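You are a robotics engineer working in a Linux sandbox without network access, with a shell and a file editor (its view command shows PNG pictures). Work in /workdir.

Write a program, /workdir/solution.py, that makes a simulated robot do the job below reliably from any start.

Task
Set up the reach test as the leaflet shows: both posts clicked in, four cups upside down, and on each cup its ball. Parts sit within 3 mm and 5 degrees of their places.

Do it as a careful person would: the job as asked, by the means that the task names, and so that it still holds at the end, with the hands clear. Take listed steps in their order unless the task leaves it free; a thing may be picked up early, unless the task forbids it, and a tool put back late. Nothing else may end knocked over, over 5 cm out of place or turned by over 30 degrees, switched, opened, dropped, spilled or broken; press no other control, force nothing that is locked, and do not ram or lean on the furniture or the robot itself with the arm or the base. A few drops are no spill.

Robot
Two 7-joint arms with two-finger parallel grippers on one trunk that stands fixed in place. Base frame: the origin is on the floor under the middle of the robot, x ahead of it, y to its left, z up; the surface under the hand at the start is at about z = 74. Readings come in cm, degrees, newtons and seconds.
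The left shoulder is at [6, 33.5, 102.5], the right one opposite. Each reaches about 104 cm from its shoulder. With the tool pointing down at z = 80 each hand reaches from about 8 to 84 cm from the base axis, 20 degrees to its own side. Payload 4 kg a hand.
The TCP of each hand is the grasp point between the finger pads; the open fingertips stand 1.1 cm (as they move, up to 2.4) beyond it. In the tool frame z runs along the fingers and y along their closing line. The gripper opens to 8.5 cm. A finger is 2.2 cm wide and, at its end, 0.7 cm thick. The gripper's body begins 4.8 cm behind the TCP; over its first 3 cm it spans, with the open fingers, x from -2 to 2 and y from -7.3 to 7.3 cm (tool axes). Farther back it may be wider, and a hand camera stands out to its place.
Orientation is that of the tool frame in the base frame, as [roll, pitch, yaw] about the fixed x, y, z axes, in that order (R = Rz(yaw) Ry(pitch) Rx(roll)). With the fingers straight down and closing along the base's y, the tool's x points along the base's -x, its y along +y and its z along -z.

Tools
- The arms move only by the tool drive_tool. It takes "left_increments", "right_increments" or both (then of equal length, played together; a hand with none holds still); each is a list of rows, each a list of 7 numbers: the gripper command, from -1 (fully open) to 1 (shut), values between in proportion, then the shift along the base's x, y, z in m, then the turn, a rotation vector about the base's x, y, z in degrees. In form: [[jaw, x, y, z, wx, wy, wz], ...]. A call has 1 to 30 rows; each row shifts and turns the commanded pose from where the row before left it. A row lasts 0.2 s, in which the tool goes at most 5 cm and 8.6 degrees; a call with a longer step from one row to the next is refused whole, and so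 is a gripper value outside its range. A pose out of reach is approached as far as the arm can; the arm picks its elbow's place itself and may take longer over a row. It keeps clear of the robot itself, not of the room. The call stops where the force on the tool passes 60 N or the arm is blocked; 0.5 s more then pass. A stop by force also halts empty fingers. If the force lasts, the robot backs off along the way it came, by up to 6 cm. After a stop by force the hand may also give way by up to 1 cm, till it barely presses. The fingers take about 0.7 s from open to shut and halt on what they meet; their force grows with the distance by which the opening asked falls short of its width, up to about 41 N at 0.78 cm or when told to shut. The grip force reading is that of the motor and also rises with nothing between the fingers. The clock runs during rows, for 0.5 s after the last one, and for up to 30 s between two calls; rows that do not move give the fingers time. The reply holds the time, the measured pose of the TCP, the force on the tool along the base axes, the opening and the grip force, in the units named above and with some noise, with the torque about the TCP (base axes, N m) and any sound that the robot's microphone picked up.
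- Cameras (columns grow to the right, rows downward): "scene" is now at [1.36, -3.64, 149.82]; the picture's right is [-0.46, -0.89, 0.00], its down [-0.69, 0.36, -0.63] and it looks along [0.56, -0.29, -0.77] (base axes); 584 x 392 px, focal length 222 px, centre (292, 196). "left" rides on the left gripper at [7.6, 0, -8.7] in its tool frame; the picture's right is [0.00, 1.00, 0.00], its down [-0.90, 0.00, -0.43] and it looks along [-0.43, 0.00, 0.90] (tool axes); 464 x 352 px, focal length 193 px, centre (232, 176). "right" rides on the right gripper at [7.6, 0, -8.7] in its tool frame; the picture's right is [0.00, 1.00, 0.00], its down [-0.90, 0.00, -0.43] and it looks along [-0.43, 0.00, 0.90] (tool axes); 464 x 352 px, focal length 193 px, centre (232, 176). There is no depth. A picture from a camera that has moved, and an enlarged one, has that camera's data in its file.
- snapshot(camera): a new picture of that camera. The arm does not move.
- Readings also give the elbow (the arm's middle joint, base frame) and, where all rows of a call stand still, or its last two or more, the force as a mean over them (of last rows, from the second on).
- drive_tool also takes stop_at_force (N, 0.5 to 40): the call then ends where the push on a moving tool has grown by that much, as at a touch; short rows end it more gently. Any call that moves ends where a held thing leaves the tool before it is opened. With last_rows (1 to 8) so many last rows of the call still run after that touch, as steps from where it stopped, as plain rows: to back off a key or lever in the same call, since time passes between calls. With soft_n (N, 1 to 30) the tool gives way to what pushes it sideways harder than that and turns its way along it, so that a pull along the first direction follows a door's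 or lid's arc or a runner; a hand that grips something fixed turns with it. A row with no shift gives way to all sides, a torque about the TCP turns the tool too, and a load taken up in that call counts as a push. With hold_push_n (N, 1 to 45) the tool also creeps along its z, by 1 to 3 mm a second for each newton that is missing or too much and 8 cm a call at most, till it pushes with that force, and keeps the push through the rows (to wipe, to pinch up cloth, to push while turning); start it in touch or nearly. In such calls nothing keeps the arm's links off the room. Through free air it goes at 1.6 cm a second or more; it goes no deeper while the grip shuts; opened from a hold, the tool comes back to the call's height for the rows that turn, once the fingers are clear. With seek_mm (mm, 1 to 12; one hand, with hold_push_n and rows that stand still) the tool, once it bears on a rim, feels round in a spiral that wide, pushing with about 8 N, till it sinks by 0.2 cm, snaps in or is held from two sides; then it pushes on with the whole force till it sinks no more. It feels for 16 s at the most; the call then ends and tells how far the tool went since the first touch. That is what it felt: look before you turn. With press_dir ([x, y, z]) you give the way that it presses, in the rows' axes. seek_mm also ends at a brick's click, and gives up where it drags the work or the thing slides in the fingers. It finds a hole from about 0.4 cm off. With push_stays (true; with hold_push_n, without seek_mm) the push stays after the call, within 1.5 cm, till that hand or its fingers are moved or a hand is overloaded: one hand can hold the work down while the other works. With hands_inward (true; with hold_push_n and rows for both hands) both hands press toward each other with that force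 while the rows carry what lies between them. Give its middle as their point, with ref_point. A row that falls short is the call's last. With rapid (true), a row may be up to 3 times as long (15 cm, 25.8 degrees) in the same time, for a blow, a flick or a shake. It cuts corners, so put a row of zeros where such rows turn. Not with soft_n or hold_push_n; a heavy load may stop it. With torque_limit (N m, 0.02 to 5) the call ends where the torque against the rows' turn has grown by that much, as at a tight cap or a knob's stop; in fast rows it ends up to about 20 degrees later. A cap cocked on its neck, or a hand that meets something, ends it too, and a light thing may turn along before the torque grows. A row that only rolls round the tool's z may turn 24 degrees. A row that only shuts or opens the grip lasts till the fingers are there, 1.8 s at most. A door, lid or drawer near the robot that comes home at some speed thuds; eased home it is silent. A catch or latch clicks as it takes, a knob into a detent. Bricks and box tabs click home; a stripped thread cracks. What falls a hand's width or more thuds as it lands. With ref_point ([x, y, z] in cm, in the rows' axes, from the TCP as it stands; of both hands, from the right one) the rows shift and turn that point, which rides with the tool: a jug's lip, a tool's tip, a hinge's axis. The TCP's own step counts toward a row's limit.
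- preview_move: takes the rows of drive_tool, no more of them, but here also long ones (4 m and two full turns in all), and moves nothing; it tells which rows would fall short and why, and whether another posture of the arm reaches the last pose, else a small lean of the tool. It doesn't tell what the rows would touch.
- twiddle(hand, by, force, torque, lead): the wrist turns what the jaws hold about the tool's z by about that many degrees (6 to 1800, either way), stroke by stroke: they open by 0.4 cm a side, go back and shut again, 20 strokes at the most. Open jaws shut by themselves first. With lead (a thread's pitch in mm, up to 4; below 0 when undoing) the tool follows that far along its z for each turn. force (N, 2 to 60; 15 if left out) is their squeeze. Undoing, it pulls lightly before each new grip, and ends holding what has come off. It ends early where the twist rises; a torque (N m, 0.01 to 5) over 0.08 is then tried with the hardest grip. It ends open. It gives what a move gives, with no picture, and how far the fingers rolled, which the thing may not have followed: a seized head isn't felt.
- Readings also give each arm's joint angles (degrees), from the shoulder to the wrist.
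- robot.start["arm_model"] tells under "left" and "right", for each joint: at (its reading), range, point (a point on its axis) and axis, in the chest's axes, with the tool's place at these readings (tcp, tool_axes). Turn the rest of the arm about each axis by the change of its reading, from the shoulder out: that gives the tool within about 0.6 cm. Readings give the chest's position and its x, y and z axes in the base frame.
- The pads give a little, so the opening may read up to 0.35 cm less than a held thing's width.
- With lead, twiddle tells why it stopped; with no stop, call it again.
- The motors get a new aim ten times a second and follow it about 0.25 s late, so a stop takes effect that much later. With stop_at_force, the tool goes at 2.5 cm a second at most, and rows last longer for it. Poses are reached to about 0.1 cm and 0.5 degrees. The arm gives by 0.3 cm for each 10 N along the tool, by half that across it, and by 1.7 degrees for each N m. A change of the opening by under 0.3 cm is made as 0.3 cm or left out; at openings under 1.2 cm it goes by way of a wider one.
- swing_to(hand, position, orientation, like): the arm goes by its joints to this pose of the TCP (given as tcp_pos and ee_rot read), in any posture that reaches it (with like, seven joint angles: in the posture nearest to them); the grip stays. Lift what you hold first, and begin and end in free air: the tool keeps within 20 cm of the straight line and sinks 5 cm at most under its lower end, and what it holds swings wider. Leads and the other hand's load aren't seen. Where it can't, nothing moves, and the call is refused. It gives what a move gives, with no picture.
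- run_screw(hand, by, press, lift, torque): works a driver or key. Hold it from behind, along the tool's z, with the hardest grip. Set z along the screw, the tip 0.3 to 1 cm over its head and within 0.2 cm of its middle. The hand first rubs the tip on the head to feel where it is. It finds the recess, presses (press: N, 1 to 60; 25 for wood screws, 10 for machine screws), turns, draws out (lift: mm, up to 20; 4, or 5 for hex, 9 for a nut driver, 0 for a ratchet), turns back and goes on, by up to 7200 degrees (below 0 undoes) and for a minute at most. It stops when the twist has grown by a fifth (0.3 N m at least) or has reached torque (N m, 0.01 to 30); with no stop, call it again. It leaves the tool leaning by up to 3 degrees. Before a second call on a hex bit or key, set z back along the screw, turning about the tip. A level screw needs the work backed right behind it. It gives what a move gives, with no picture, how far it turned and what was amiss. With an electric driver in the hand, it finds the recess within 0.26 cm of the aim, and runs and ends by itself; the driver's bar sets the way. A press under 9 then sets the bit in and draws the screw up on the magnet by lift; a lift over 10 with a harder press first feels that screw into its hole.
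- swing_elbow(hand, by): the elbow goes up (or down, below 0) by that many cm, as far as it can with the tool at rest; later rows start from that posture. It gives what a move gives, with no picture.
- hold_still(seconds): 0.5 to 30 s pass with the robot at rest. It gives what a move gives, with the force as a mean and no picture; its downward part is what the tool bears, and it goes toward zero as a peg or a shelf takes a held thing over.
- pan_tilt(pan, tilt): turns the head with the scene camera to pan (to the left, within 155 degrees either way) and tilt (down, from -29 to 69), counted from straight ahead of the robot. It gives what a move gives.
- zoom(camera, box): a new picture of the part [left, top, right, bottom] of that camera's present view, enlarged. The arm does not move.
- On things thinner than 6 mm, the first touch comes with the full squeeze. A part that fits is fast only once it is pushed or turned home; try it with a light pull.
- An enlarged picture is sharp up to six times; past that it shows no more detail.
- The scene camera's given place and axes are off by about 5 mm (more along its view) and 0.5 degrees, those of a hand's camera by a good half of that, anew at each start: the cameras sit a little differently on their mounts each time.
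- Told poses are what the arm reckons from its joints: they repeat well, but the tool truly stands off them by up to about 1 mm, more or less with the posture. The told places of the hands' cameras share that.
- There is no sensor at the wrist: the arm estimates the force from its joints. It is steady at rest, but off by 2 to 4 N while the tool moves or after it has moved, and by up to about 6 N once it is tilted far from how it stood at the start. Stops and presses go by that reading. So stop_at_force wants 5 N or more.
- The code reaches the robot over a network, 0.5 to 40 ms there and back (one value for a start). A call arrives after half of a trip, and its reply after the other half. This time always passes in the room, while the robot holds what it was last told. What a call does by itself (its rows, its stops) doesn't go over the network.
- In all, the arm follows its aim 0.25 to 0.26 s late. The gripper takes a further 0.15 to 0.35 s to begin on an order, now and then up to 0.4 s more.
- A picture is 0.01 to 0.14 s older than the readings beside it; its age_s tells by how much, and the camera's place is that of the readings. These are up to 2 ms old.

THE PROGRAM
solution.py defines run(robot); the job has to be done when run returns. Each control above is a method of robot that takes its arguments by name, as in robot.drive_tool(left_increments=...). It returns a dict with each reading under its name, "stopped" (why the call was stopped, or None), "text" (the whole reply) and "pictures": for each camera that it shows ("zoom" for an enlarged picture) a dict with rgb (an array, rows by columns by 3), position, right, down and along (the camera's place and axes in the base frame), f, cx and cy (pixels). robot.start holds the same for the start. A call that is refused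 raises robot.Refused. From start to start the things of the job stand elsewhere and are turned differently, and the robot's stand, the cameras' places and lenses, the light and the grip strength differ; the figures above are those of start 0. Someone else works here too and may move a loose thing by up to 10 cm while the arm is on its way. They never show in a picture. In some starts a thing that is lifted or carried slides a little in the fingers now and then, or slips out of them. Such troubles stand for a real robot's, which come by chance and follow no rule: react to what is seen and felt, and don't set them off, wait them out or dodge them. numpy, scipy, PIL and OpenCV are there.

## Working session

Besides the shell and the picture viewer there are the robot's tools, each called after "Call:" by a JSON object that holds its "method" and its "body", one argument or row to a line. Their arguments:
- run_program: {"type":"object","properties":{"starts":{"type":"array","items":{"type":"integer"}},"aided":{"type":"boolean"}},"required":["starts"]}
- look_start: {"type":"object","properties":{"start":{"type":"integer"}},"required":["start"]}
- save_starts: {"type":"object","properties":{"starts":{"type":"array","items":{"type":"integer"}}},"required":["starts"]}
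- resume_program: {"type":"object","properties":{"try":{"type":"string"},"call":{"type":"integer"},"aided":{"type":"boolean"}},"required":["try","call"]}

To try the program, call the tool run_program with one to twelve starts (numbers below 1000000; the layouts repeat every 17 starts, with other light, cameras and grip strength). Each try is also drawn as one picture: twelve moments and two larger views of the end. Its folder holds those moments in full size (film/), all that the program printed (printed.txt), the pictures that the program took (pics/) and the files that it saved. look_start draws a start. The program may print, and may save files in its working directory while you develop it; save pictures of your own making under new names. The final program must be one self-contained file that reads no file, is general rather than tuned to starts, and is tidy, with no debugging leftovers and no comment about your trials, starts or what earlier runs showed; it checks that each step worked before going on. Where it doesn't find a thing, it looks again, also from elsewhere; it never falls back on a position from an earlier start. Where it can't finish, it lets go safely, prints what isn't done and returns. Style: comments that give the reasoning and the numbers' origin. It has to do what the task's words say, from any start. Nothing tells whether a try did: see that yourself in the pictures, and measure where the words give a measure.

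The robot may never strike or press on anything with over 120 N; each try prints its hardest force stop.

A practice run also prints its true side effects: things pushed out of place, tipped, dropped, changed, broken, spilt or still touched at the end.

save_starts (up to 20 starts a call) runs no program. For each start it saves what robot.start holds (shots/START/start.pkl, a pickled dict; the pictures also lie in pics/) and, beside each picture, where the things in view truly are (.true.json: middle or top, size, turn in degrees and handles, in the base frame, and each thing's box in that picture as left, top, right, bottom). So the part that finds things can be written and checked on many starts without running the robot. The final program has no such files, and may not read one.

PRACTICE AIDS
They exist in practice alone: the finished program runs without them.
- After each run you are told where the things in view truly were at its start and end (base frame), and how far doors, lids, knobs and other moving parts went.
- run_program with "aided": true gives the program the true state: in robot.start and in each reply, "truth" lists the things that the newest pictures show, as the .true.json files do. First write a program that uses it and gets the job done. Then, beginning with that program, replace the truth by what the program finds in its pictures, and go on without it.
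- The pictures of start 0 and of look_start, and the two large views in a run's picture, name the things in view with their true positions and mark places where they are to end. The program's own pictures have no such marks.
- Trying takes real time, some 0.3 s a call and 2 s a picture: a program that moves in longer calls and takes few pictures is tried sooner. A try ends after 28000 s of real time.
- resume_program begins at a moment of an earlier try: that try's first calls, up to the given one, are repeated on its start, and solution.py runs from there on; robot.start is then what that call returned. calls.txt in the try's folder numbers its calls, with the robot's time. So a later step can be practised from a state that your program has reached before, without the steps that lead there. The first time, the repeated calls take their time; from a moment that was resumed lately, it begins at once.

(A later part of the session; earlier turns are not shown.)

```bash
cd /workdir && cat src/30_room.py src/35_find.py src/40_robot.py
```

```text
# ---------------------------------------------------------------- the room

CELL = 0.25
GRID = np.stack(np.meshgrid(np.arange(10, 120, CELL), np.arange(-80, 70, CELL), indexing="ij"), -1)


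def from_above(views, image_of, z):
    """A mask of each view redrawn on GRID at height z; later views fill in what earlier ones miss."""
    points = np.dstack([GRID, np.full(GRID.shape[:2], z)])
    out = np.full(GRID.shape[:2], np.nan)
    for view in views:
        out = np.where(np.isnan(out), sample(np.float32(image_of(view)), view.project(points)), out)
    return out > 0.5


def at_cells(grid, xy):
    return sample(np.float32(grid), (xy[..., ::-1] - GRID[0, 0, ::-1]) / CELL)


def opened(mask, kernel):
    return cv2.morphologyEx(np.uint8(mask), cv2.MORPH_OPEN, np.uint8(kernel)) > 0


def patches(mask, area):
    """The connected patches of a GRID mask that are larger than `area` cm2."""
    count, labels, stats, _ = cv2.connectedComponentsWithStats(np.uint8(mask))
    return [labels == k for k in range(1, count) if stats[k, cv2.CC_STAT_AREA] * CELL ** 2 > area]


def filled(mask):
    return cv2.fillConvexPoly(np.zeros(mask.shape, np.uint8),
                              cv2.convexHull(cv2.findNonZero(np.uint8(mask))), 1) > 0


class Prism:
    """An obstacle with a footprint on GRID, a height and a lean away from the robot."""

    def __init__(self, footprint, level, height, lean=0.0):
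        self.level, self.height, self.slope = level, height, np.tan(np.radians(lean))
        spacing = (CELL * np.cos(np.radians(lean)), CELL)
        self.across = np.float32(ndimage.distance_transform_edt(~footprint, spacing)
                                 if footprint.any() else np.full(footprint.shape, 99))

    def distance(self, points):
        height = points[..., 2] - self.level
        across = at_cells(self.across, points[..., :2] - height[..., None] * [self.slope, 0])
        return box_distance(np.nan_to_num(across, nan=99), height - self.height)


class Room:
    """The table, the walls beside and behind it and what stands on it, from the head's pictures."""

    def __init__(self, views, level, plate=None):
        self.level, self.plate = level, plate
        wood = opened(from_above(views, lambda view: view.mask("wood"), level), np.ones((3, 3)))
        self.wood = np.any(patches(wood, 40), 0)
        self.table = filled(self.wood)
        # A wall rises from the table's right edge and one from its far edge: each edge is the
        # tangent, facing about that way, that passes nearest to the table's middle.
        spots = GRID[self.table][::7]
        self.walls = []
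        for heading in (-90, 0):
            normals = about(2, heading + np.arange(-15, 15.1, 0.5))[:, :2, 0]
            extent = (spots @ normals.T).max(0)
            k = np.argmin(extent - normals @ spots.mean(0))
            self.walls.append((normals[k], extent[k]))
        # What hides the wood for 30 x 10 cm, in the table's far half, is a leaflet on its stand:
        # 27 cm high, it leans back by about 30 degrees.
        covered = self._unexplained(views) & (GRID[..., 0] > spots[:, 0].mean())
        covered &= GRID @ self.walls[0][0] < self.walls[0][1]
        bars = [cv2.fillConvexPoly(np.zeros((91, 131), np.uint8),
                                   np.int32(cv2.boxPoints(((65, 45), (120, 40), heading))), 1)
                for heading in range(-24, 25, 4)]
        self.leaflets = np.any([opened(covered, bar) for bar in bars], 0)
        self.prisms = [Prism(self.leaflets, level, 28, lean=30)]

    def _unexplained(self, views):
        return ~self.wood & ~from_above(views, lambda view: view.hidden, self.level)

    def add_clutter(self, views):
        """Map all else that the views show on the table, outside their hidden areas."""
        free = self.table & ~self.leaflets
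        # The grey ball holder is 1 cm high; the other kit's loose parts stay under 5 cm.
        grey = from_above(views, lambda view: view.mask("grey") * (view.hidden == 0), self.level + 1)
        flat = np.zeros_like(free)
        for patch in patches(opened(grey & free, np.ones((4, 4))), 15):
            flat |= filled(patch)
        other = free & self._unexplained(views) & ~ndimage.binary_dilation(flat, iterations=7)
        self.prisms[1:] = [Prism(flat, self.level, 1.1), Prism(opened(other, np.ones((5, 5))), self.level, 5)]

    def plate_distance(self, points):
        local = (points - self.plate[:3, 3]) @ self.plate[:3, :3]
        x, y, z = np.moveaxis(local, -1, 0)
        return np.min([box_distance(abs(x) - PLATE_HALF[0], abs(y) - PLATE_HALF[1], z)]
                      + [box_distance(np.hypot(x - u, y - v) - 2.05, z - (1.25 if (u, v) in SOCKETS else 0.7))
                         for u, v in SOCKETS + BOSSES], 0)

    def distance(self, points):
        """From points to all but the table top and the kit's parts."""
        return np.min([extent - points[..., :2] @ normal for normal, extent in self.walls]
                      + [prism.distance(points) for prism in self.prisms]
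                      + ([] if self.plate is None else [self.plate_distance(points)]), 0)

    def floor(self, point):
        """The level that a loose part at this point rests on."""
        on_plate = (np.abs(apply(np.linalg.inv(self.plate), [point])[0, :2]) < PLATE_HALF).all()
        return self.level + PLATE_THICK * on_plate

    def open_table(self, points):
        """Whether a loose part can be there; what seems to lie behind a leaflet's foot is print."""
        table = self.table | np.roll(self.table, -10, 0)    # a part may overhang the near edge by 2.5 cm
        return at_cells(table & ~self.leaflets, points[..., :2]) > 0.5


# ---------------------------------------------------------------- finding things

def fit_resting(view, solids, colours, place, reach, propped=False):
    """Refine the pose of a resting thing: it may have slid and turned but, unless it is propped on
    something, hardly risen or tipped."""
    def moved(x):
        return pose(place[:3, 3] + x[:3], turn(x[3:]) @ place[:3, :3])

    rise, tip = (1, 12) if propped else (0.2 * reach, 2 * reach)
    x, support, visible = fit([view], solids, colours, lambda x, view: np.linalg.inv(view.pose) @ moved(x),
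                              [reach, reach, rise, tip, tip, 15], reach)
    return moved(x), support, visible


def fit_fallen(view, part, place, level, plain):
    """A part that fell may lie rolled, or propped on an edge. Such a fit near this place, or None:
    being freer, it must have clearly more support than the `plain` fit had."""
    if plain > 0.8 or part.shape is BALL:
        return None
    best, needed = None, max(plain + 0.15, 0.75)
    across = unit(np.cross(UP, place[:3, 2]))
    for tip, roll in product((0, 20, -20), (0, 30, -30) if part.shape.kind == "post" else (0,)):
        start = pose(place[:3, 3], turn(tip * across) @ place[:3, :3] @ about(2, roll))
        fitted, support, visible = fit_resting(view, *part.look(start, view), start, 1.0, propped=True)
        lowest = apply(fitted, part.shape.hull)[:, 2].min()
        if support > needed and visible > 0.5 and -0.5 < lowest - level < 3:
            best, needed = (fitted, support, visible), support
    return best


def find_plate(view, level):
    """The plate, by its four blue seats on grey. Its ruler faces the worker."""
    top = level + PLATE_THICK
    blue = np.float32(from_above([view], lambda v: v.mask("blue"), top + 0.6))
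    grey = np.float32(from_above([view], lambda v: v.mask("grey"), top))
    offsets = np.stack(np.mgrid[-56:57, -56:57], -1) * CELL
    best = (0, None)
    for heading in range(-45, 46, 3):
        local = offsets @ about(2, heading)[:2, :2]
        gap = np.linalg.norm(local[:, :, None] - (SOCKETS + BOSSES), axis=-1).min(-1)
        seats, slab = gap < 1.7, (gap > 2.6) & (np.abs(local) < PLATE_HALF).all(-1)
        score = cv2.filter2D(blue, -1, seats / seats.sum()) * cv2.filter2D(grey, -1, slab / slab.sum())
        cell = np.unravel_index(score.argmax(), score.shape)
        if score[cell] > best[0]:
            best = (score[cell], pose([*GRID[cell], top], about(2, heading)))
    if best[0] < 0.25:
        return None
    place, support, _ = fit_resting(view, PLATE_BLUE, ("blue",), best[1], 0.6)
    level_place = pose(view.on_level(view.project(place[:3, 3]), top), about(2, heading_of(place[:3, 0])))
    return level_place if support > 0.5 else None


def slide(view, part, place, box):
    """Slide the part's silhouette, its origin within a box (left, top, width, height), to where it
    has the part's colours inside and others in a ring around: (score up to 1, pose)."""
    solids = part.look(place, view)[0]
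    inside = view.silhouette(solids, place)
    ring = view.silhouette(solids, place, 0.5) - inside
    mouth = view.silhouette(solids[len(part.shape.solids):], place)
    wall = inside - mouth
    if not (wall.any() and ring.any()):
        return 0.0, place
    x, y, w, h = cv2.boundingRect(ring)
    origin = view.project(place[:3, 3]) - [x, y]
    cut = np.float32([[1, 0, int(origin[0]) - box[0]], [0, 1, int(origin[1]) - box[1]]])
    share = min(mouth.sum() / inside.sum(), 0.6)
    scores = 0
    for colour, area, weight in ((part.colour, wall, 1 - share), ("pale", mouth, share),
                                 (part.colour, ring, share - 1), ("pale", ring, -share)):
        if weight:
            # What is hidden abstains within the silhouette, and counts as background in the ring.
            votes = np.where(view.hidden, np.float32(-(area is ring)), 2 * view.mask(colour) - 1)
            votes = cv2.warpAffine(votes, cut, (box[2] + w, box[3] + h))
            if area is wall:        # bridge the stripe of sheen along a lying cup
                votes = cv2.morphologyEx(votes, cv2.MORPH_CLOSE, np.ones((min(w, h) // 4,) * 2))
            template = np.float32(area[y:y + h, x:x + w]) / np.float32(area.sum())
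            scores += weight / 2 * cv2.matchTemplate(votes, template, cv2.TM_CCORR)
    _, score, _, at = cv2.minMaxLoc(scores)
    return score, pose(view.on_level(np.add(at, box[:2]) + origin % 1, place[2, 3]), place[:3, :3])


def find_part(view, part, room):
    """Yield (quality from 0 to 1, pose) for the patches of a loose part's colour that it fits in one
    of its ways to rest, the likeliest patch first."""
    shape = part.shape
    ways = [(heading, tilt) for tilt in shape.rests for heading in
            (range(0, 360, 15) if 0 < tilt < 180 else (0, 30, 60) if shape.kind == "post" else (0,))]
    pixels = np.dstack(np.indices(view.hidden.shape)[::-1])
    possible = (view.hidden == 0) & room.open_table(view.on_level(pixels, room.level + 2))
    _, _, stats, middles = cv2.connectedComponentsWithStats(np.uint8(view.mask(part.colour) * possible))
    candidates = []
    for stat, middle in zip(stats[1:], middles[1:]):
        spot = view.on_level(middle, room.level + 2)
        scale = view.f / np.linalg.norm(spot - view.pose[:3, 3])
        # Seen into its mouth, a cup shows only a sliver of its colour, up to 2 cm off its middle.
        least, margin = (0.5, int(2 * scale)) if shape is CUP else (3, 0)
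        if stat[cv2.CC_STAT_AREA] > least * scale ** 2:
            box = stat[:4] + margin * np.array([-1, -1, 2, 2])
            matches = [slide(view, part, shape.resting(spot, room.floor(spot), *way), box) for way in ways]
            candidates.append(sorted(matches, key=lambda match: -match[0])[:6])
    for matches in sorted(candidates, key=lambda matches: -matches[0][0])[:4]:
        fits = [(score, fit_resting(view, *part.look(place, view), place, 0.6)) for score, place in matches]
        plain = max(result[1] for _, result in fits)
        fits += [(score, fit_fallen(view, part, place, room.level, plain))
                 for score, place in matches[:3] if score > 0.2]
        found = [((score + result[1]) / 2, result[0]) for score, result in fits if result
                 and score + result[1] > 1 and result[2] > 0.35 and room.open_table(result[0][:3, 3])]
        if found:
            yield max(found, key=lambda result: result[0])


# ---------------------------------------------------------------- the robot

class Trouble(Exception):
    """A step didn't work; the message tells what was seen or felt."""


class Refusal(Trouble):
    """The robot refused a call; nothing has moved."""


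class Lost(Trouble):
    """A part wasn't found anywhere on the table."""


class Link:
    """The robot's controls, and its newest readings."""

    def __init__(self, robot):
        self.robot, self.readings = robot, dict(robot.start)
        self.clicks = 0

    def call(self, control, **arguments):
        try:
            reply = getattr(self.robot, control)(**arguments)
        except self.robot.Refused as refusal:
            raise Refusal(f"{control} was refused: {refusal}") from refusal
        self.readings.update(reply)
        self.clicks += bool(re.search(r"heard:.*(snap|click)", reply.get("text", "")))
        return reply


class Camera:
    """A camera with its colour gains and, once calibrated, the error of its mount."""

    def __init__(self, link, name, carrier=lambda: np.eye(4)):
        self.link, self.name, self.carrier = link, name, carrier
        picture = link.readings["pictures"][name]
        self.gain, self.mount = table_gain(picture, TABLE_LEVEL), np.eye(4)
        self._remember(picture)

    def _remember(self, picture):
        self.whole = View(picture)
        self.offset = np.linalg.inv(self.carrier()) @ self.whole.told

    def snapshot(self):
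        picture = self.link.call("snapshot", camera=self.name)["pictures"][self.name]
        self._remember(picture)
        return View(picture, self.gain, self.mount)

    def zoom(self, points, margin):
        """An enlarged picture of these points and `margin` cm around them."""
        local = apply(np.linalg.inv(self.carrier() @ self.offset @ self.mount), points)
        size, border = self.whole.size, margin * self.whole.f / max(np.median(local[:, 2]), 1)
        uv = self.whole.pixels(local)
        low, high = np.clip([uv.min(0) - border, uv.max(0) + border], 0, size)
        box = size * np.clip(((high - low) / size).max(), 1 / 6, 1)
        corner = np.clip((low + high - box) / 2, 0, size - box)
        reply = self.link.call("zoom", camera=self.name, box=np.r_[corner, corner + box].tolist())
        return View(reply["pictures"]["zoom"], self.gain, self.mount)


class Hand:
    def __init__(self, link, side):
        self.link, self.side = link, side
        self.outward = 1 if side == "left" else -1
        self.arm = Arm(link.readings["arm_model"][side], np.array(link.readings["chest position"]))
        self.camera = Camera(link, side, lambda: self.tool)
        self.asked = FULL_OPEN
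        self.part = None        # what it holds
        self.in_hand = None     # that part's pose in the tool frame

    def read(self, name):
        return np.array(self.link.readings[f"{self.side}_{name}"], float)

    @property
    def tool(self):
        return pose(self.read("tcp_pos"), Rotation.from_euler("xyz", self.read("ee_rot"), True).as_matrix())

    @property
    def joints(self):
        return self.read("joint angles")

    @property
    def opening(self):
        return float(self.read("grip_width"))

    @property
    def grips(self):
        """Whether something keeps the fingers apart."""
        return self.opening > max(self.asked + 0.08, 1.5)

    def bulk(self):
        """Spheres (tool frame) that cover the hand and what it holds."""
        spheres = hand_spheres(self.opening)
        if self.part is None:
            return spheres
        load = self.part.shape.spheres()
        return np.r_[spheres, np.c_[apply(self.in_hand, load[:, :3]), load[:, 3]]]

    def drive(self, rows=1, shift=(0, 0, 0), spin=(0, 0, 0), **options):
        """Equal rows that add up to this shift (cm) and turn (degrees)."""
        row = [1 - 2 * self.asked / FULL_OPEN, *np.divide(shift, 100 * rows), *np.divide(spin, rows)]
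        return self.link.call("drive_tool", **{self.side + "_increments": [list(map(float, row))] * rows},
                              **options)

    def line(self, target, step=2.0, **options):
        """Move straight to a pose, `step` cm a row; returns why it stopped short, if it did."""
        tool = self.tool
        shift, spin = target[:3, 3] - tool[:3, 3], turn_between(tool[:3, :3], target[:3, :3])
        rows = int(np.clip(np.ceil(max(np.linalg.norm(shift) / step, np.linalg.norm(spin) / 5)), 1, 30))
        return self.drive(rows, shift, spin, **options)["stopped"]

    def move(self, target, step=2.0, **options):
        """A straight move that is meant to touch nothing. After a push the commanded pose lags
        behind the measured one, so the rest of the way may need a second go."""
        for _ in range(3):
            stopped = self.line(target, step, **options)
            short = np.linalg.norm(self.tool[:3, 3] - target[:3, 3])
            if stopped or short < 0.12:
                break
        if stopped or short > 0.4:
            raise Trouble(f"the {self.side} hand ended {short:.1f} cm short ({stopped or 'not stopped'})")

    def swing(self, target, joints):
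        stopped = self.link.call(
            "swing_to", hand=self.side, position=target[:3, 3].tolist(), like=joints.tolist(),
            orientation=Rotation.from_matrix(target[:3, :3]).as_euler("xyz", True).tolist())["stopped"]
        if stopped:
            raise Trouble(f"the {self.side} arm's swing was stopped: {stopped}")

    def grip(self, width):
        self.asked = float(np.clip(width, 0, FULL_OPEN))
        self.drive()

    def take(self, part):
        """Close the fingers on a part. Cups and balls are shells that crack at about 25 N, so they
        first get 5 to 14 N; where that is little, the gripper's least step, 0.3 cm, adds 6 to 13 N."""
        shape, in_hand = part.shape, part.shape.held(part.pose, self.tool)
        self.grip(shape.span(in_hand) - shape.squeeze if shape.squeeze else 0)
        if shape.squeeze and self.grips and self.read("grip_force") < 10:
            self.grip(self.asked - 0.31)
        if not self.grips:
            raise Trouble(f"the fingers closed to {self.opening:.1f} cm")
        self.part, self.in_hand = part, in_hand
```

```bash
cd /workdir && cat src/50_plan.py
```

```text
# ---------------------------------------------------------------- planning

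HOVER = 6.0                             # the hand looks from this far above its work, then goes straight down
PLAY = 1.6                              # the fingers open this much wider than the part
SWIVELS = np.arange(-60, 61, 15)
LEANS = np.arange(-150, 151, 15)
# Costs of picking and placing: about 6 with room to spare, 17 with gaps of 2 or 3 mm, 50 with 1.5 mm.
AWKWARD, HOPELESS = 17, 50

# Poses for a part, the cost of getting on from each to its seat, and whether they are that seat.
Goals = namedtuple("Goals", "poses onward seated")
Grasp = namedtuple("Grasp", "cost hand tool swivel goals")


def grasps(shape, deepest):
    """Tool poses (ROLLS x LEANS) in a part's frame, the tips at most `deepest` past its axis. All close
    across that axis; a positive lean lowers the camera's side, so that it sees under the part."""
    steep = (np.abs(LEANS) > 110)[:, None]      # from its lower end, with the tips short of its top
    return (pose(steep * shape.waist * UP, slants(ROLLS, LEANS) @ POINT_DOWN)
            @ pose((np.minimum(shape.depth - 0.5 * steep, deepest) - fingertip(shape.width)) * UP))


def lean_of(tools):
    return np.degrees(np.arctan2(-tools[..., 2, 0], -tools[..., 2, 2]))


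class Planner:
    """Chooses postures and ways that keep an arm clear of the room, the parts and the other arm."""

    def __init__(self, hands, parts):
        self.hands, self.parts, self.room = hands, parts, None
        self.random = np.random.default_rng(0)

    def distance(self, points, without):
        """From points (n x 3) to the room and to all parts but those named; right up to about 8 cm."""
        distance = self.room.distance(points)
        for part in self.parts:
            if part.pose is not None and part not in without:
                near = np.abs(points - part.pose[:3, 3]).max(1) < 16
                distance[near] = np.minimum(distance[near], part.shape.distance(part.pose, points[near]))
        return distance

    def gaps(self, hand, centres, radii, without=None):
        """Least gap between an arm's spheres (... x n x 3) and all but the table top."""
        other = self.hands[self.hands[0] is hand]
        robot = np.r_[np.column_stack(arm_spheres(other.arm, other.joints)),
                      np.c_[apply(other.tool, [[0, 0, -3], [2, 0, -12], [0, 0, -21]]), [8, 9.5, 5]],
                      [[0, 0, z, 14] for z in range(80, 151, 10)]]                  # trunk and head
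        points = centres.reshape(-1, 3)
        distance = np.minimum(self.distance(points, (without, hand.part)),
                              (cdist(points, robot[:, :3]) - robot[:, 3]).min(1))
        return (distance.reshape(centres.shape[:-1]) - radii).min(-1)

    def rate(self, hand, tools, width, without=None, rise=HOVER, play=PLAY):
        """The cost (inf where it can't be done) and the best elbow swivel for coming down by `rise`
        to each tool pose, and working the fingers there round something this wide. An easy one
        costs about 2."""
        cost = np.full((len(tools), len(SWIVELS)), np.inf)
        lean = lean_of(tools)
        # Coming straight down needs a level closing line; a joint near its end throws the elbow about.
        some = np.flatnonzero((np.abs(tools[:, 2, 1]) < 0.2) & (lean > -50) & (lean < 70))
        q = hand.arm.inverse(np.stack([tools[some], shifted(tools[some], rise * UP)])[:, :, None], SWIVELS)
        slack = hand.arm.slack(q).min(0) * (np.abs(q[1] - q[0]).max(-1) < 30)
        usable = slack.max(1) > 10
        if usable.any():
            some, q, slack = some[usable], np.nan_to_num(q[:, usable]), slack[usable]
            bulk = np.unique(np.r_[hand_spheres(width), hand_spheres(width + play)], axis=0)
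            centres = apply(tools[some], bulk[:, :3])
            hand_gap = np.min([self.gaps(hand, centres + up * UP, bulk[:, 3], without)
                               for up in np.linspace(0, rise, 4)], 0)
            hand_gap[(centres[..., 2] - bulk[:, 3]).min(1) < self.room.level + 0.25] = 0
            arm_gap = self.gaps(hand, *arm_spheres(hand.arm, q)).min(0)
            sight = apply(tools[some], np.linspace(CAMERA[:3, 3], 0, 6)[1:-1])
            blind = self.gaps(hand, sight, 1.0, without) < 0
            with np.errstate(divide="ignore"):
                of_hand = 2 / np.maximum(hand_gap - 0.1, 0) + ((lean[some] - 30) / 35) ** 2 + 5 * blind
                of_arm = 4 / np.maximum(arm_gap - 0.7, 0) + 8 / np.maximum(slack - 10, 0)
            cost[some] = of_hand[:, None] + of_arm + (SWIVELS / 60) ** 2
        return cost.min(1), SWIVELS[cost.argmin(1)]

    def doubt(self, part, shape=()):
        """Random extra costs for a part that gave trouble, so that what failed isn't just repeated."""
        return part.troubles * self.random.uniform(0, 2, shape)

    def best_placing(self, hand, joints, part, in_hand, goals):
        """(cost, goal pose, swivel) for the easiest of the goals, from these joint angles and with
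        the part held like this."""
        tools = goals.poses @ np.linalg.inv(in_hand)
        cost, swivel = self.rate(hand, tools, part.shape.width, part)
        cost += goals.onward + np.nan_to_num(np.abs(hand.arm.inverse(tools, swivel) - joints).max(1)) / 80
        return cost.min(), goals.poses[cost.argmin()], swivel[cost.argmin()]

    def best_picking(self, part, place, goals, deepest=np.inf):
        """The easiest grasp that gets the part from this place to one of the goals."""
        best = Grasp(np.inf, None, None, None, goals)
        tools = place @ grasps(part.shape, deepest)
        for hand in self.hands:
            cost, swivel = (a.reshape(tools.shape[:2]) for a in
                            self.rate(hand, tools.reshape(-1, 4, 4), part.shape.width, part))
            cost += self.doubt(part, cost.shape)
            if goals.seated and part.shape.kind == "post":
                cost[:, LEANS < 25] = np.inf        # the disc would hide the peg from the camera
            for k in sorted(zip(cost.argmin(0), range(len(LEANS))), key=cost.__getitem__):
                if cost[k] < best.cost:
                    total = cost[k] + self.best_placing(hand, hand.arm.inverse(tools[k], swivel[k]), part,
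                                                        part.shape.held(place, tools[k]), goals)[0]
                    if total < best.cost:
                        best = Grasp(total, hand, tools[k], swivel[k], goals)
        return best

    def seat(self, part):
        return Goals(part.goal(self.room.plate) @ part.shape.twins, 0.0, True)

    def free_places(self, part):
        """Where on the bare table the part can be let go, to stand or to lie with its top toward the
        robot. It may be let go 25 degrees askew: a cup topples from 48, a post on its disc from 70."""
        shape, level = part.shape, self.room.level
        spots = np.array([[x, y, level + 1] for x in range(32, 60, 2) for y in range(-32, 31, 2)])
        space = np.where(self.room.open_table(spots), self.distance(spots, [part]), 0)
        crowding = np.maximum(8 - space, 0) + np.linalg.norm(spots[:, :2] - [44, -5], axis=1) / 10
        rolls, spheres = pose(np.zeros(3), about(2, ROLLS)), shape.spheres()
        poses, onward = [], []

        def offer(places, cost):
            gaps = [(self.distance(apply(p, spheres[:, :3]), [part]) - spheres[:, 3]).min() for p in places]
            places = np.array(places)[np.greater(gaps, 2), None]
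            poses.append((places @ (shape.twins if shape is BALL else rolls)).reshape(-1, 4, 4))
            onward.append(np.full(len(poses[-1]), min(cost, 40)))

        for _ in range(4):
            spot = spots[crowding.argmin()]
            crowding[np.linalg.norm(spots - spot, axis=1) < 9] = np.inf
            if shape is not TALL_POST:      # on its 2 cm peg that would tip too easily
                standing = shape.resting(spot, level)
                cost = self.best_picking(part, standing, self.seat(part)).cost
                offer([standing], cost)
                if shape is CUP:
                    offer([shape.resting(spot, level, heading, 25) for heading in ROLLS], cost + 1)
            after = Goals(poses[-1], onward[-1], False) if shape is CUP else self.seat(part)
            for tilt, heading in product(shape.rests[1:2], range(120, 241, 30)):
                middle = spot + (shape.foot - 3) * about(2, heading)[:, 0]
                lying = [shape.resting(middle, level, heading, tilt + askew) for askew in (0, 25)]
                cost = self.best_picking(part, lying[0], after).cost if len(after.poses) else np.inf
                offer(lying[:1], cost)
                offer(lying[1:], cost + 1)
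        if not sum(map(len, poses)):
            raise Trouble("no free place on the table")
        return Goals(np.concatenate(poses), np.concatenate(onward), False)

    def best_shove(self, part):
        """The easiest way to push a part into the open with the shut fingers: a Grasp whose tool
        pose is behind the part, and how far to push from there."""
        hull = apply(part.pose, part.shape.hull)
        middle, fingers = (hull.min(0) + hull.max(0)) / 2, hand_spheres(0)
        turns = slants(ROLLS, (-30, -15, 0, 15, 30, 45)) @ POINT_DOWN
        best = (Grasp(np.inf, None, None, None, None), None)
        for roll, sign in product(range(len(ROLLS)), (1, -1)):
            way = sign * turns[roll, 0, :, 1]       # along the closing line, with a finger's flat back
            # The tips, 0.7 cm thick, start 0.7 cm behind the part and pass over the 1.2 cm plate.
            start = middle - way * (((middle - hull) @ way).max() + 1.4)
            start[2] = self.room.floor(middle) + 1.55
            tools = pose(start, turns[roll]) @ pose(-fingertip(0) * UP)
            tools[:, 2, 3] += start[2] - (apply(tools, fingers[:, :3])[..., 2] - fingers[:, 3]).min(1)
            for hand in self.hands:
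                cost, swivel = self.rate(hand, tools, 0, play=0)
                for length in np.arange(2, 13, 2) if np.isfinite(cost.min()) else ():
                    cost = np.maximum(cost, self.rate(hand, shifted(tools, length * way), 0, part, play=0)[0])
                    # Once all else has failed, it may glance off the kit's own parts and go a short way.
                    moved = hull[::5] + length * way + 0.5 * UP
                    if (self.distance(moved, [part]).min() < 0.2 - 0.3 * min(part.troubles, 3)
                            or min(prism.distance(moved).min() for prism in self.room.prisms) < 0.05):
                        break
                    end = np.array([[*(middle + length * way)[:2], self.room.level + 0.6]])
                    space = np.where(self.room.open_table(end + 8 * way), self.distance(end, [part]), 0)[0]
                    k = cost.argmin()
                    total = cost[k] + 3 * max(7 - space, 0) + abs(length - 4) / 4 + self.doubt(part)
                    if (length > 2 or part.troubles > 1) and total < best[0].cost:
                        best = (Grasp(total, hand, tools[k], swivel[k], None), length * way)
        return best

    def way(self, hand, target, swivel):
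        """Joint postures to pass on the way to the target, the last being the target's own."""
        arm, bulk = hand.arm, hand.bulk()
        start, end = hand.joints, arm.inverse(target, swivel)
        if arm.slack(end) < 0:
            raise Trouble("out of reach")

        def gaps_at(q):
            centres = apply(arm.forward(q)[2], bulk[:, :3])
            # The arm model is good to 1 cm, and the links' spheres are 1 cm larger than the links.
            return np.min([self.gaps(hand, centres, bulk[:, 3]),
                           (centres[..., 2] - bulk[:, 3]).min(-1) - self.room.level,
                           self.gaps(hand, *arm_spheres(arm, q)) + 1], 0)

        def raised(tool, turned, heights):
            postures = [arm.inverse(shifted(tool, height * UP), turned) for height in heights]
            return [[q] for q in postures if arm.slack(q) > 0]

        outs = [[]] + raised(hand.tool, arm.swivel(start), (5, 12))
        ins = [[]] + raised(target, swivel, (5, 12))
        middle = (([start] + outs[-1])[-1] + ([end] + ins[-1])[-1]) / 2
        detours = [q for q in middle + self.random.normal(0, 16, (60, 7)) if arm.slack(q) > 0]
        routes = [a + b for a in outs for b in ins] + [outs[-1] + [q] + ins[-1] for q in detours]
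        needed = min(1.5, gaps_at(np.array([start, end])).min() - 0.3)
        best = (np.inf, None)
        for route in routes:
            stops = [start, *route, end]
            q = np.concatenate([np.linspace(a, b, int(np.abs(b - a).max() / 2) + 2)
                                for a, b in zip(stops, stops[1:])])
            gaps = gaps_at(q)
            crowding = np.sum(np.maximum(3.5 - gaps, 0) ** 2)
            if gaps.min() > needed:
                best = min(best, (crowding + len(q) / 10, stops), key=lambda option: option[0])
                if crowding < 3:
                    break
        if best[1] is None:
            raise Trouble("no clear way")
        return [q for a, b in zip(best[1], best[1][1:]) for q in legs(arm, a, b)]

    def go(self, hand, target, swivel):
        stops = self.way(hand, target, swivel)
        while stops:
            try:
                hand.swing(hand.arm.forward(stops[0])[2] if stops[1:] else target, stops[0])
                stops.pop(0)
            except Refusal:
                if np.abs(stops[0] - hand.joints).max() < 15:
                    raise
                stops.insert(0, (hand.joints + stops[0]) / 2)


def legs(arm, start, end):
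    """Halve a swing till each piece is well within swing_to's bounds (20 cm aside, 5 cm down) and
    leaves no doubt about which way round the tool turns."""
    track = arm.forward(np.linspace(start, end, 21))[2][:, :3, 3]
    aside = np.linalg.norm(track - np.linspace(track[0], track[-1], 21), axis=1).max()
    if aside < 12 and track[:, 2].min() > track[[0, -1], 2].min() - 3 and np.abs(end - start).max() < 100:
        return [end]
    return legs(arm, start, (start + end) / 2) + legs(arm, (start + end) / 2, end)
```

```bash
cd /workdir && sed -n 1,280p src/60_job.py
```

```text
# ---------------------------------------------------------------- the job

class Job:
    def __init__(self, robot):
        self.link = Link(robot)
        self.hands = [Hand(self.link, side) for side in ("left", "right")]
        self.head = Camera(self.link, "scene")
        self.parts = leaflet_steps()
        self.planner = Planner(self.hands, self.parts)
        self.level, self.plate, self.calibrated = TABLE_LEVEL, None, False
        self.wide, self.overviews = None, []
        self.hemmed_in = None       # a part that must come out before those around it are put back

    # ------------------------------------------------------------ looking

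    def screen(self, view, part=None, plate=False):
        """Mark in a view what hides this part (or the plate), or can't be told from it by colour."""
        view.hidden[:] = 0
        for hand in self.hands:
            spheres = hand_spheres(hand.opening)
            view.hide_spheres(apply(hand.tool, spheres[:, :3]), spheres[:, 3])
            view.hide_spheres(*arm_spheres(hand.arm, hand.joints))
        if part is None and not plate:
            return view
        if part is not None and part.colour == "blue":
            view.hidden |= view.silhouette(PLATE_BLUE, self.plate, 0.1)
        depth = np.inf if plate or part.pose is None else np.linalg.norm(part.pose[:3, 3] - view.pose[:3, 3])
        for other in self.parts:
            if other is not part and other.pose is not None and (
                    np.linalg.norm(other.pose[:3, 3] - view.pose[:3, 3]) < depth
                    or other.colour in alike(part.colour)):
                view.hidden |= view.silhouette(other.shape.solids, other.pose, 0.15)
        return view

    def locate(self, view, part, reach, headings=(0,)):
        """Refit a part near where it was last seen: (pose, support, visible)."""
        self.screen(view, part)
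        starts = part.pose @ pose(np.zeros(3), about(2, headings))
        return max((fit_resting(view, *part.look(start, view), start, reach) for start in starts),
                   key=lambda result: result[1])

    def sighting(self, camera, view, part):
        """(quality, pose) of a lost part in the camera's view, or (0, None). Shadows and holes can
        pass for a cup: a match mustn't cut into a placed part, and an unclear one is seen enlarged."""
        for quality, place in find_part(self.screen(view, part), part, self.planner.room):
            hull, support = apply(place, part.shape.hull), 1.0
            if any(other.shape.distance(other.pose, hull).min() < -0.8 for other in self.parts if other.placed):
                continue
            if quality < 0.85:
                part.pose = place
                place, support, _ = self.locate(camera.zoom(hull, 1.5), part, 0.5)
                part.pose = None
            if support > (0.75 if part.colour == "blue" else 0.55):     # the other kit is blue too
                return quality, place
        return 0.0, None

    def search(self, view):
        """Check the loose parts against a view, and seek those that aren't where they were."""
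        for part in self.parts:
            if not part.placed and part.pose is not None:
                place, support, visible = self.locate(view, part, 0.5)
                if visible > 0.4 and (support < 0.65 or np.linalg.norm((place - part.pose)[:3, 3]) > 0.4):
                    part.pose = None
        for part in self.parts:
            if part.pose is None and self.calibrated and (not isinstance(part.seat, Part) or part.seat.placed):
                part.pose = goal = part.goal(self.plate)        # it may have fallen onto its seat
                plain = self.locate(view, part, 0.6)
                place, support, visible = (fit_fallen(view, part, goal, goal[2, 3] - part.shape.foot, plain[1])
                                           or plain)
                part.pose = place if support > 0.75 and visible > 0.5 else None
        missing = [part for part in self.parts if part.pose is None]
        while missing:
            # Of parts that share a colour, the clearest match goes first and is then masked out.
            found = {part: self.sighting(self.head, view, part)
                     for part in missing if part.colour == missing[0].colour}
            part = max(found, key=lambda part: found[part][0])
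            part.pose = found[part][1]
            missing.remove(part)

    def seek(self, part):
        """Look for a lost part all over the table: from the head, then from close by with the hands."""
        spots = [np.array([x, y, self.level]) for y in (-10, -36, 16, 42) for x in (70, 47, 24)]
        for by_hand, spot in product((False, True), spots):
            if by_hand:
                hand = self.hands[int(spot[1] < 0)]
                try:
                    self.park(self.hands[self.hands[0] is hand])
                    self.look_at(hand, spot, 35, 0, 15)
                except Trouble:
                    continue
            camera = hand.camera if by_hand else self.head
            view = camera.snapshot() if by_hand else camera.zoom([spot], 18)
            part.pose = self.sighting(camera, view, part)[1]
            if part.pose is not None:
                self.account_for([part])
                return
        raise Lost("it is nowhere to be seen")

    def survey(self):
        """With both arms aside, map the room and the parts anew from the head."""
        for hand in self.hands:
            self.park(hand)
        self.wide = self.wide or self.head.snapshot()
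        if not self.calibrated:
            self.plate = find_plate(self.wide, self.level)
            if self.plate is None:
                raise Trouble("the plate isn't in sight")
        view = self.head.zoom(apply(self.plate, [[30, 30, 0], [30, -38, 0], [-26, 28, 0], [-26, -38, 0]]), 2)
        self.overviews = [self.screen(view), self.screen(self.wide)]
        self.planner.room = Room(self.overviews, self.level, self.plate)
        self.check_placed()
        self.search(view)
        for view in self.overviews:
            self.screen(view).hidden |= view.silhouette([PLATE_SLAB, *PLATE_BLUE], self.plate, 0.7)
        self.account_for([part for part in self.parts if part.pose is not None])

    def account_for(self, parts):
        """Whatever else the head's views show on the table is an obstacle."""
        for view, part in product(self.overviews, parts):
            view.hidden |= view.silhouette([part.shape.hull], part.pose, 0.7)
        self.planner.room.add_clutter(self.overviews)

    def check_placed(self):
        """See that the top of each stack is in its place; what bears it must then be right too."""
        placed = [part for part in self.parts if part.placed]
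        if not placed:
            return
        view = self.head.zoom(np.concatenate([apply(part.pose, part.shape.hull) for part in placed]), 2)
        for part in reversed(placed):
            borne = [other for other in self.parts if other.seat is part]
            # A lost cup may have fallen onto its post and hide it; a clicked post stays where it is.
            if not any(other.placed or (other.pose is None and other.shape is CUP) for other in borne):
                place, support, visible = self.locate(view, part, 0.4)
                # This view is good to 0.07 cm. Aim well inside the task's 3 mm, but not for ever.
                tolerance = 0.3 if part.shape.kind == "post" else min(0.19 + 0.04 * part.redone, 0.3)
                if visible > 0.25:
                    part.pose = place if support > 0.5 else None
                    if part.pose is None or not self.in_place(part, place, tolerance):
                        print(f"The {part.name} isn't seen in its place.")
                        part.placed, part.redone = False, part.redone + 1

    def in_place(self, part, place, tolerance, tilt=4):
        goal = part.goal(self.plate)
        return (np.linalg.norm(place[:3, 3] - goal[:3, 3]) < tolerance
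                and (part.shape is BALL or angle(place[:3, 2], UP) < tilt))

    # ------------------------------------------------------------ getting ready

    def park(self, hand):
        """Ahead of its shoulder, above the leaflet's height and out of the head's view of the table."""
        target = pose([52, 34 * hand.outward, self.level + 40], about(2, 60 * hand.outward) @ POINT_DOWN)
        if np.linalg.norm(hand.tool[:3, 3] - target[:3, 3]) > 1:
            self.planner.go(hand, target, 0)

    def look_at(self, hand, point, distance, roll, lean):
        """Bring the hand's camera to face a point from this distance, about so rolled and leant."""
        turns = (slants(ROLLS, LEANS) @ POINT_DOWN).reshape(-1, 3, 3)
        # 8 degrees off the tool's z is the middle of the view that the fingers leave free.
        tools = pose(point - turns @ (CAMERA[:3, 3] + distance * about(1, -8)[:, 2]), turns)
        cost, swivel = self.planner.rate(hand, tools, FULL_OPEN - PLAY, rise=0)
        cost += (wrap(np.repeat(ROLLS, len(LEANS)) - roll) / 25) ** 2 + ((lean_of(tools) - lean) / 10) ** 2
        if not np.isfinite(cost.min()):
            raise Trouble("no posture to look from")
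        self.planner.go(hand, tools[cost.argmin()], swivel[cost.argmin()])

    def calibrate(self):
        """Fit the plate's place and the three cameras' mounts to views of its four seats.

        Seen with the tool rolled and leant in different ways, a mount's error moves the seats about
        while the plate's own place doesn't.
        """
        seats, views = np.concatenate(PLATE_BLUE), {}
        for k, hand in enumerate(self.hands):
            for roll, lean in ((60, 0), (150, 0), (75, 40), (0, 40)):
                self.look_at(hand, self.plate[:3, 3], 27, roll * hand.outward, lean)
                views[self.screen(hand.camera.zoom(apply(self.plate, seats), 4), plate=True)] = k
            self.park(hand)
        found = [place for place in (find_plate(view, self.level) for view in list(views)[::3])
                 if place is not None]
        if not found:
            raise Trouble("the hands' cameras don't show the plate")
        rough = pose(np.median(found, 0)[:3, 3], found[0][:3, :3])

        def plate(x):
            return pose(rough[:3, 3] + x[:3], about(2, x[3]) @ rough[:3, :3])

        def mount(x, k):
            return nudge(x[4 + 6 * k:10 + 6 * k])

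        error = np.array([0.5, 0.5, 0.8, 0.5, 0.5, 0.5])    # as told for the head; a good half for a hand
        x, support, _ = fit(list(views), PLATE_BLUE, ("blue",),
                            lambda x, view: np.linalg.inv(view.told @ mount(x, views[view])) @ plate(x),
                            np.r_[1, 1, 0.3, 2, 0.6 * error, 0.6 * error], 1.2)
        view = self.screen(self.head.zoom(apply(self.plate, seats), 4), plate=True)
        offset = np.r_[(plate(x) - self.plate)[:3, 3] @ view.told[:3, :3], 0, 0, 0]
        y, head_support, _ = fit([view], PLATE_BLUE, ("blue",),
                                 lambda y, view: np.linalg.inv(view.told @ nudge(y)) @ plate(x),
                                 error, 1.0, offset)
        if min(support, head_support) < 0.6:
            raise Trouble("the views of the plate don't agree")
        for k, hand in enumerate(self.hands):
            hand.camera.mount = mount(x, k)
        self.head.mount, self.plate, self.wide, self.calibrated = nudge(y), plate(x), None, True
        self.level = self.plate[2, 3] - PLATE_THICK
        for part in self.parts:
            part.pose = None

    # ------------------------------------------------------------ picking up

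    def choose(self, part, aside):
        """The grasp for taking the part to its seat or, where that is easier, by way of a free place."""
        options = [] if aside else [self.planner.best_picking(part, part.pose, self.planner.seat(part))]
        if aside or options[0].cost > AWKWARD:
            places = self.planner.free_places(part)
            options.append(self.planner.best_picking(part, part.pose, places))
            if part.shape is not BALL and min(grasp.cost for grasp in options) > 2 * AWKWARD:
                # Held by the very tips, a part that fell onto the plate comes out from between the seats.
                shallow = self.planner.best_picking(part, part.pose, places, deepest=0.6)
                options.append(shallow._replace(cost=shallow.cost + AWKWARD))
        return min(options, key=lambda grasp: grasp.cost + 3 * (not grasp.goals.seated))

    def hover(self, grasp, opening):
        self.park(self.hands[self.hands[0] is grasp.hand])
        grasp.hand.grip(opening)
        self.planner.go(grasp.hand, shifted(grasp.tool, HOVER * UP), grasp.swivel)

    def follow(self, hand, part, tool):
        """Look at the part from above the tool pose, and return that pose corrected; or None if the
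        part is found too far off for that."""
        before = part.pose
        upright = abs(before[2, 2]) > 0.9
        # From the head, a standing post's disc hides how its peg is turned.
        headings = (0, 30, -30) if upright and part.shape.kind == "post" else (0,)
        view = hand.camera.zoom(apply(before, part.shape.hull), 2)
        plain = self.locate(view, part, 0.8, headings)
        part.pose, support, visible = fit_fallen(view, part, before, self.level, plain[1]) or plain
        if support < 0.55 or visible < 0.3:
            part.pose = None
            part.pose = self.sighting(hand.camera, hand.camera.snapshot(), part)[1]
            if part.pose is None:
                raise Trouble("it is no longer where it was")
        elif np.linalg.norm((part.pose - before)[:3, 3]) < 0.7 and (
                part.shape is BALL or angle(part.pose[:3, 2], before[:3, 2]) < 15):
            lying = not upright and part.shape is not BALL
            spin = about(2, lying * (heading_of(part.pose[:3, 2]) - heading_of(before[:3, 2])))
            return pose(part.pose[:3, 3] + spin @ (tool - before)[:3, 3], spin @ tool[:3, :3])
        self.account_for([part])
        return None

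    def pick(self, hand, part, tool):
        hand.move(shifted(tool, HOVER * UP))
        hand.move(tool, stop_at_force=8)
        view = hand.camera.zoom(apply(part.pose, part.shape.hull), 1.5)
        place, support, visible = self.locate(view, part, 0.5)
        off = (place - part.pose)[:3, 3] @ view.pose[:3, :3] * [1, 1, 0.5]      # the range is seen half as well
        if visible > 0.25 and (support < 0.5 or np.linalg.norm(off) > 0.55):
            raise Trouble("it isn't between the fingers")
        hand.take(part)
        part.placed = False
        hand.move(shifted(hand.tool, HOVER * UP))

    def shove(self, part, grasp, push):
        self.hover(grasp, 0)
        grasp.hand.move(grasp.tool, stop_at_force=8)
        part.pose, part.shoves = None, part.shoves + 1
        grasp.hand.line(shifted(grasp.tool, push), stop_at_force=8)
        grasp.hand.move(shifted(grasp.hand.tool, -0.7 * unit(push)))
        grasp.hand.move(shifted(grasp.hand.tool, HOVER * UP))

    def make_room(self, part):
        """There is no room for the fingers round the part: push it into the open or, failing that,
        take away what is nearest to it, loose parts before placed ones."""
        def gap(other):
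            return other.shape.distance(other.pose, apply(part.pose, part.shape.hull)).min()

        near = [other for other in self.parts if other.pose is not None and gap(other) < 6
                and not (other.placed and other.shape.kind == "post")]
        near.sort(key=lambda other: (other.placed, other.shoves > 1, other is not part, gap(other)))
```

```bash
cd /workdir && sed -n 281,545p src/60_job.py
```

```text
        for other in map(self.top_of, near):
            if other is not part and self.choose(other, aside=True).cost < HOPELESS:
                self.hemmed_in = part if other.placed else self.hemmed_in
                return self.transfer(other, aside=True)
            if not other.placed and other.shoves < 6:
                grasp, push = self.planner.best_shove(other)
                if grasp.hand is not None:
                    return self.shove(other, grasp, push)
        part.pose = None        # it may have been seen wrongly
        raise Trouble("there is no room to grasp it or to push it free")

    # ------------------------------------------------------------ putting down

    def measure_held(self, hand, view):
        """Update the held part's pose in the hand: it may have slid or pivoted between the pads."""
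        part, tool, before = hand.part, hand.tool, hand.in_hand
        part.pose = tool @ before
        views = [self.screen(view, part)]
        if part.shape is TALL_POST:     # it pivots toward the hand's camera, which sees that poorly
            views.append(self.screen(self.head.zoom(apply(part.pose, part.shape.hull), 2), part))

        def held(x):
            return pose(before[:3, 3] + x[:3], turn(x[3:6]) @ before[:3, :3])

        def in_camera(x, seen_in):
            # x[6] is how much more than usual it is flattened; x[7:] the arm's error, as the head sees it.
            flattened = np.diag([1, 1 - part.shape.give * (1 + x[6]), 1, 1])
            true_tool = tool if seen_in is view else shifted(tool, x[7:])
            return np.linalg.inv(seen_in.pose) @ true_tool @ flattened @ held(x)

        for reach in (0.4, 1.2):
            spread = np.r_[np.array([1, 0.25, 1, 10, 15, 10]) * reach, 0.5, 0.2, 0.2, 0.2]
            x, support, visible = fit(views, *part.look(part.pose, view), in_camera, spread, reach)
            if visible < 0.2 and hand.grips:
                return      # something hides it, but it is felt; the head checks it afterwards
            if support > 0.7 and visible > 0.2:
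                hand.in_hand = part.shape.held(held(x), np.eye(4))
                part.pose = tool @ hand.in_hand
                return
        raise Trouble("it isn't seen in the hand")

    def seat_offset(self, view, part):
        """How far to aim off: what is left of the arm's and camera's errors shows in the seat's place."""
        if isinstance(part.seat, Part):
            solids, colours, place = part.seat.shape.solids, alike(part.seat.colour), part.seat.pose
            self.screen(view, part.seat)
        else:
            solids, colours, place = [PLATE_BLUE[(SOCKETS + BOSSES).index(part.seat)]], ("blue",), self.plate
            self.screen(view, plate=True)
        x, support, visible = fit([view], solids, colours,
                                  lambda x, view: np.linalg.inv(view.pose) @ shifted(place, x),
                                  [0.1, 0.1, 0.1], 0.3)      # both errors are about 1 mm
        if support < (0.15 if part.shape is BALL else 0.5) and visible > 0.3:
            raise Trouble("its seat isn't as it should be")
        if support < 0.6:       # sheen may spoil most of a cup's outline; the head's view is better then
            x[:] = 0
        if isinstance(part.seat, Part):     # go halfway to where the head saw the bearing part stand
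            x[:2] += (place - part.seat.goal(self.plate))[:2, 3] / 2
        return x

    def carry(self, hand, goals):
        """Bring the held part over the easiest of the goal poses, and return that one."""
        cost, goal, swivel = self.planner.best_placing(hand, hand.joints, hand.part, hand.in_hand, goals)
        if not np.isfinite(cost):
            raise Trouble("no room for the hand to put it there")
        self.planner.go(hand, shifted(goal @ np.linalg.inv(hand.in_hand), HOVER * UP), swivel)
        return goal

    def aligned(self, hand, goal):
        """The tool pose that puts the held part at the goal; a round part isn't turned about its axis."""
        now = hand.tool @ hand.in_hand
        if hand.part.shape is CUP:
            spin = turn_between(goal[:3, :3], now[:3, :3]) @ goal[:3, 2]
            goal = goal @ pose(np.zeros(3), about(2, spin))
        return goal @ np.linalg.inv(hand.in_hand)

    def release(self, hand):
        part, hand.part = hand.part, None
        part.pose = hand.tool @ hand.in_hand
        hand.grip(part.shape.width + PLAY)
        hand.move(shifted(hand.tool, HOVER * UP))

    def set_down(self, hand, goals, look=True):
        part = hand.part
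        goal = self.carry(hand, goals)
        if look:
            self.measure_held(hand, hand.camera.zoom(apply(hand.tool @ hand.in_hand, part.shape.hull), 1.5))
        tool = self.aligned(hand, goal)
        hand.move(shifted(tool, HOVER * UP))
        hand.line(tool, stop_at_force=6)
        self.release(hand)

    def put_on_seat(self, hand):
        part, planned_for, misses = hand.part, None, 0
        post = part.shape.kind == "post"
        # After a miss, look from another height: the background may have spoilt the outline.
        heights = cycle(np.array([3.0, 2.4, 1.8]) + SOCKET_DEPTH * post)
        height = next(heights)
        for _ in range(8):
            if planned_for is None:
                goal, planned_for = self.carry(hand, self.planner.seat(part)), hand.in_hand
                hand.move(shifted(self.aligned(hand, goal), height * UP))
            around_seat = goal[:3, 3] - part.shape.foot * UP + lathe([(2.7, 0), (2.7, -2)])
            view = hand.camera.zoom(np.r_[apply(hand.tool @ hand.in_hand, part.shape.hull), around_seat], 1)
            self.measure_held(hand, view)
            if differ(hand.in_hand, planned_for, 0.6, 8):       # it slid: the hand needs its room elsewhere
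                planned_for = None
                continue
            seat = shifted(goal, self.seat_offset(view, part))
            tool = self.aligned(hand, seat)
            if post and misses > 1:     # the peg's bevel takes up 1.5 mm; try that far to either side in range
                tool = shifted(tool, 0.15 * (-1) ** misses * unit(tool[:3, 0] * [1, 1, 0]))
            above, before = shifted(tool, height * UP), hand.tool
            hand.move(above)
            if differ(above, before, 0.4, 4):       # too long a correction to trust without a new look
                continue
            if self.lower(hand, tool, seat) and (not post or self.click_in(hand)):
                self.release(hand)
                if part.shape is BALL:
                    self.centre_ball(hand, part, tool)
                part.placed, part.pose = True, goal
                return
            misses, height = misses + 1, next(heights)
            hand.move(shifted(tool, height * UP))
        raise Trouble("it doesn't settle on its seat")

    def lower(self, hand, tool, seat):
        """Go gently down to the tool pose, and see whether the held part is then at the seat."""
        part = hand.part
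        if part.shape.kind == "post":       # the catch stops the peg about 0.2 cm short
            hand.move(shifted(tool, (SOCKET_DEPTH + 0.4) * UP), 1.0)
            hand.line(shifted(tool, 0.2 * UP), 0.2, stop_at_force=8)
        else:
            hand.line(tool, 1.0, stop_at_force=6)
        self.measure_held(hand, hand.camera.zoom(apply(hand.tool @ hand.in_hand, part.shape.hull), 1))
        # Caught on a rim it would be 0.7 to 1.2 cm too high, or tilted by 9 degrees.
        return (np.linalg.norm((part.pose - seat)[:3, 3]) < (0.6 if part.shape.kind == "post" else 0.3)
                and (part.shape is BALL or angle(part.pose[:3, 2], UP) < 6))

    def centre_ball(self, hand, ball, tool):
        """A ball stays wherever in the dimple it is let go, and the hand's camera may err by 2 mm.
        Look from the head, and from the same tool pose move the ball by what is missing."""
        for _ in range(2):
            goal = ball.pose = ball.goal(self.plate)
            ball.pose, support, visible = self.locate(self.head.zoom(apply(goal, BALL.hull), 2), ball, 0.4)
            missing = (goal - ball.pose)[:3, 3] * [1, 1, 0]
            if visible < 0.6 or support < 0.7 or not 0.14 < np.linalg.norm(missing) < 0.5:
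                return
            hand.move(tool, stop_at_force=8)
            hand.take(ball)
            for step in (0.5 * UP, missing):
                tool = shifted(tool, step)
                hand.move(tool)
            tool = shifted(tool, -0.5 * UP)
            hand.line(tool, 0.5, stop_at_force=6)
            self.release(hand)

    def click_in(self, hand):
        """Press a post home whose peg is in its socket; tells whether it clicked and holds."""
        clicks = self.link.clicks
        for force in (20, 28, 36):      # push fits take up to 30 N
            if self.link.clicks == clicks:
                hand.drive(10, hold_push_n=force, press_dir=[0, 0, -1])
        if self.link.clicks == clicks:
            return False
        # Ease off, then pull lightly: a post that is home takes about 20 N to come out.
        pressed = hand.tool
        for _ in range(2):
            hand.line(shifted(pressed, 1.2 * UP), 0.1, stop_at_force=6)
        return hand.tool[2, 3] - pressed[2, 3] < 0.3

    # ------------------------------------------------------------ the whole

    def transfer(self, part, aside):
        """Bring the part one move nearer to its seat, or set it aside."""
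        if part.pose is None:
            self.seek(part)
        for _ in range(4):
            grasp = self.choose(part, aside)
            if grasp.cost > HOPELESS:
                return self.make_room(part)
            self.hover(grasp, part.shape.width + PLAY)
            tool = self.follow(grasp.hand, part, grasp.tool)
            if tool is not None:
                break
        else:
            if part.troubles > 1 and part.shoves < 6:       # it lies oddly; a push may lay it flat
                return self.make_room(part)
            raise Trouble("it isn't seen in one place twice")
        if part.shape.kind != "post" and not aside and self.in_place(part, part.pose, 0.12):
            part.placed = True
            return
        self.pick(grasp.hand, part, tool)
        if part is self.hemmed_in:
            self.hemmed_in = None
        if grasp.goals.seated:
            self.put_on_seat(grasp.hand)
        else:
            self.set_down(grasp.hand, grasp.goals)

    def top_of(self, part):
        """The part itself or, if it bears others, the uppermost of them."""
        for other in self.parts:
            if other.seat is part and other.pose is not None and self.in_place(other, other.pose, 1.5, 30):
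                return self.top_of(other)
        return part

    def let_go(self):
        """After a trouble: put down what is still held, open the fingers and come up from the table."""
        for hand in self.hands:
            try:
                if hand.part is not None:
                    hand.drive(4)       # time for the fingers to shut if they are empty
                if hand.part is not None and hand.grips:
                    hand.move(shifted(hand.tool, 3 * UP))
                    self.set_down(hand, self.planner.free_places(hand.part), look=False)
            except Trouble as trouble:
                print(f"Putting the {hand.part.name if hand.part else 'part'} aside: {trouble}.")
                if hand.part is not None and hand.grips:
                    hand.line(shifted(hand.tool, (self.level + 2 - hand.tool[2, 3]) * UP), stop_at_force=6)
            if hand.part is not None:
                hand.part.pose, hand.part = None, None
            if hand.tool[2, 3] < self.level + 20:
                hand.grip(hand.opening + PLAY)
                hand.line(shifted(hand.tool, HOVER * UP), stop_at_force=15)

    def prepare(self, attempt):
        """Face the table, a little differently at each attempt, then find the plate and calibrate."""
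        self.link.call("pan_tilt", pan=-12 + (0, 12, -12)[attempt % 3], tilt=52)
        self.wide = None
        self.planner.room = Room([self.screen(self.head.snapshot())], self.level)
        self.survey()
        self.calibrate()

    def run(self):
        """Always take the first part that isn't in its place, so that anything undone is done again."""
        tries = dict.fromkeys([None, *self.parts], 0)
        while max(tries.values()) < 22:
            part = top = None
            try:
                if not self.calibrated:
                    self.prepare(tries[None])
                self.survey()
                part = next((part for part in self.parts if not part.placed), None)
                if part is None:
                    print("The reach test is set up.")
                    return
                top = self.top_of(self.hemmed_in or part)
                self.transfer(top, aside=top is not part)
            except (Trouble, ValueError, cv2.error) as trouble:     # the others: a picture of no use
                if top is not None:
                    top.troubles += 1
                print(f"{top.name.capitalize() if top else 'Looking round'}: {trouble}.")
                self.let_go()
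                tries[part] += 10 * isinstance(trouble, Lost)    # two whole searches are enough
            tries[part] += 1
        print("Not done:", ", ".join(part.name for part in self.parts if not part.placed) or "the last check")


def run(robot):
    Job(robot).run()
```

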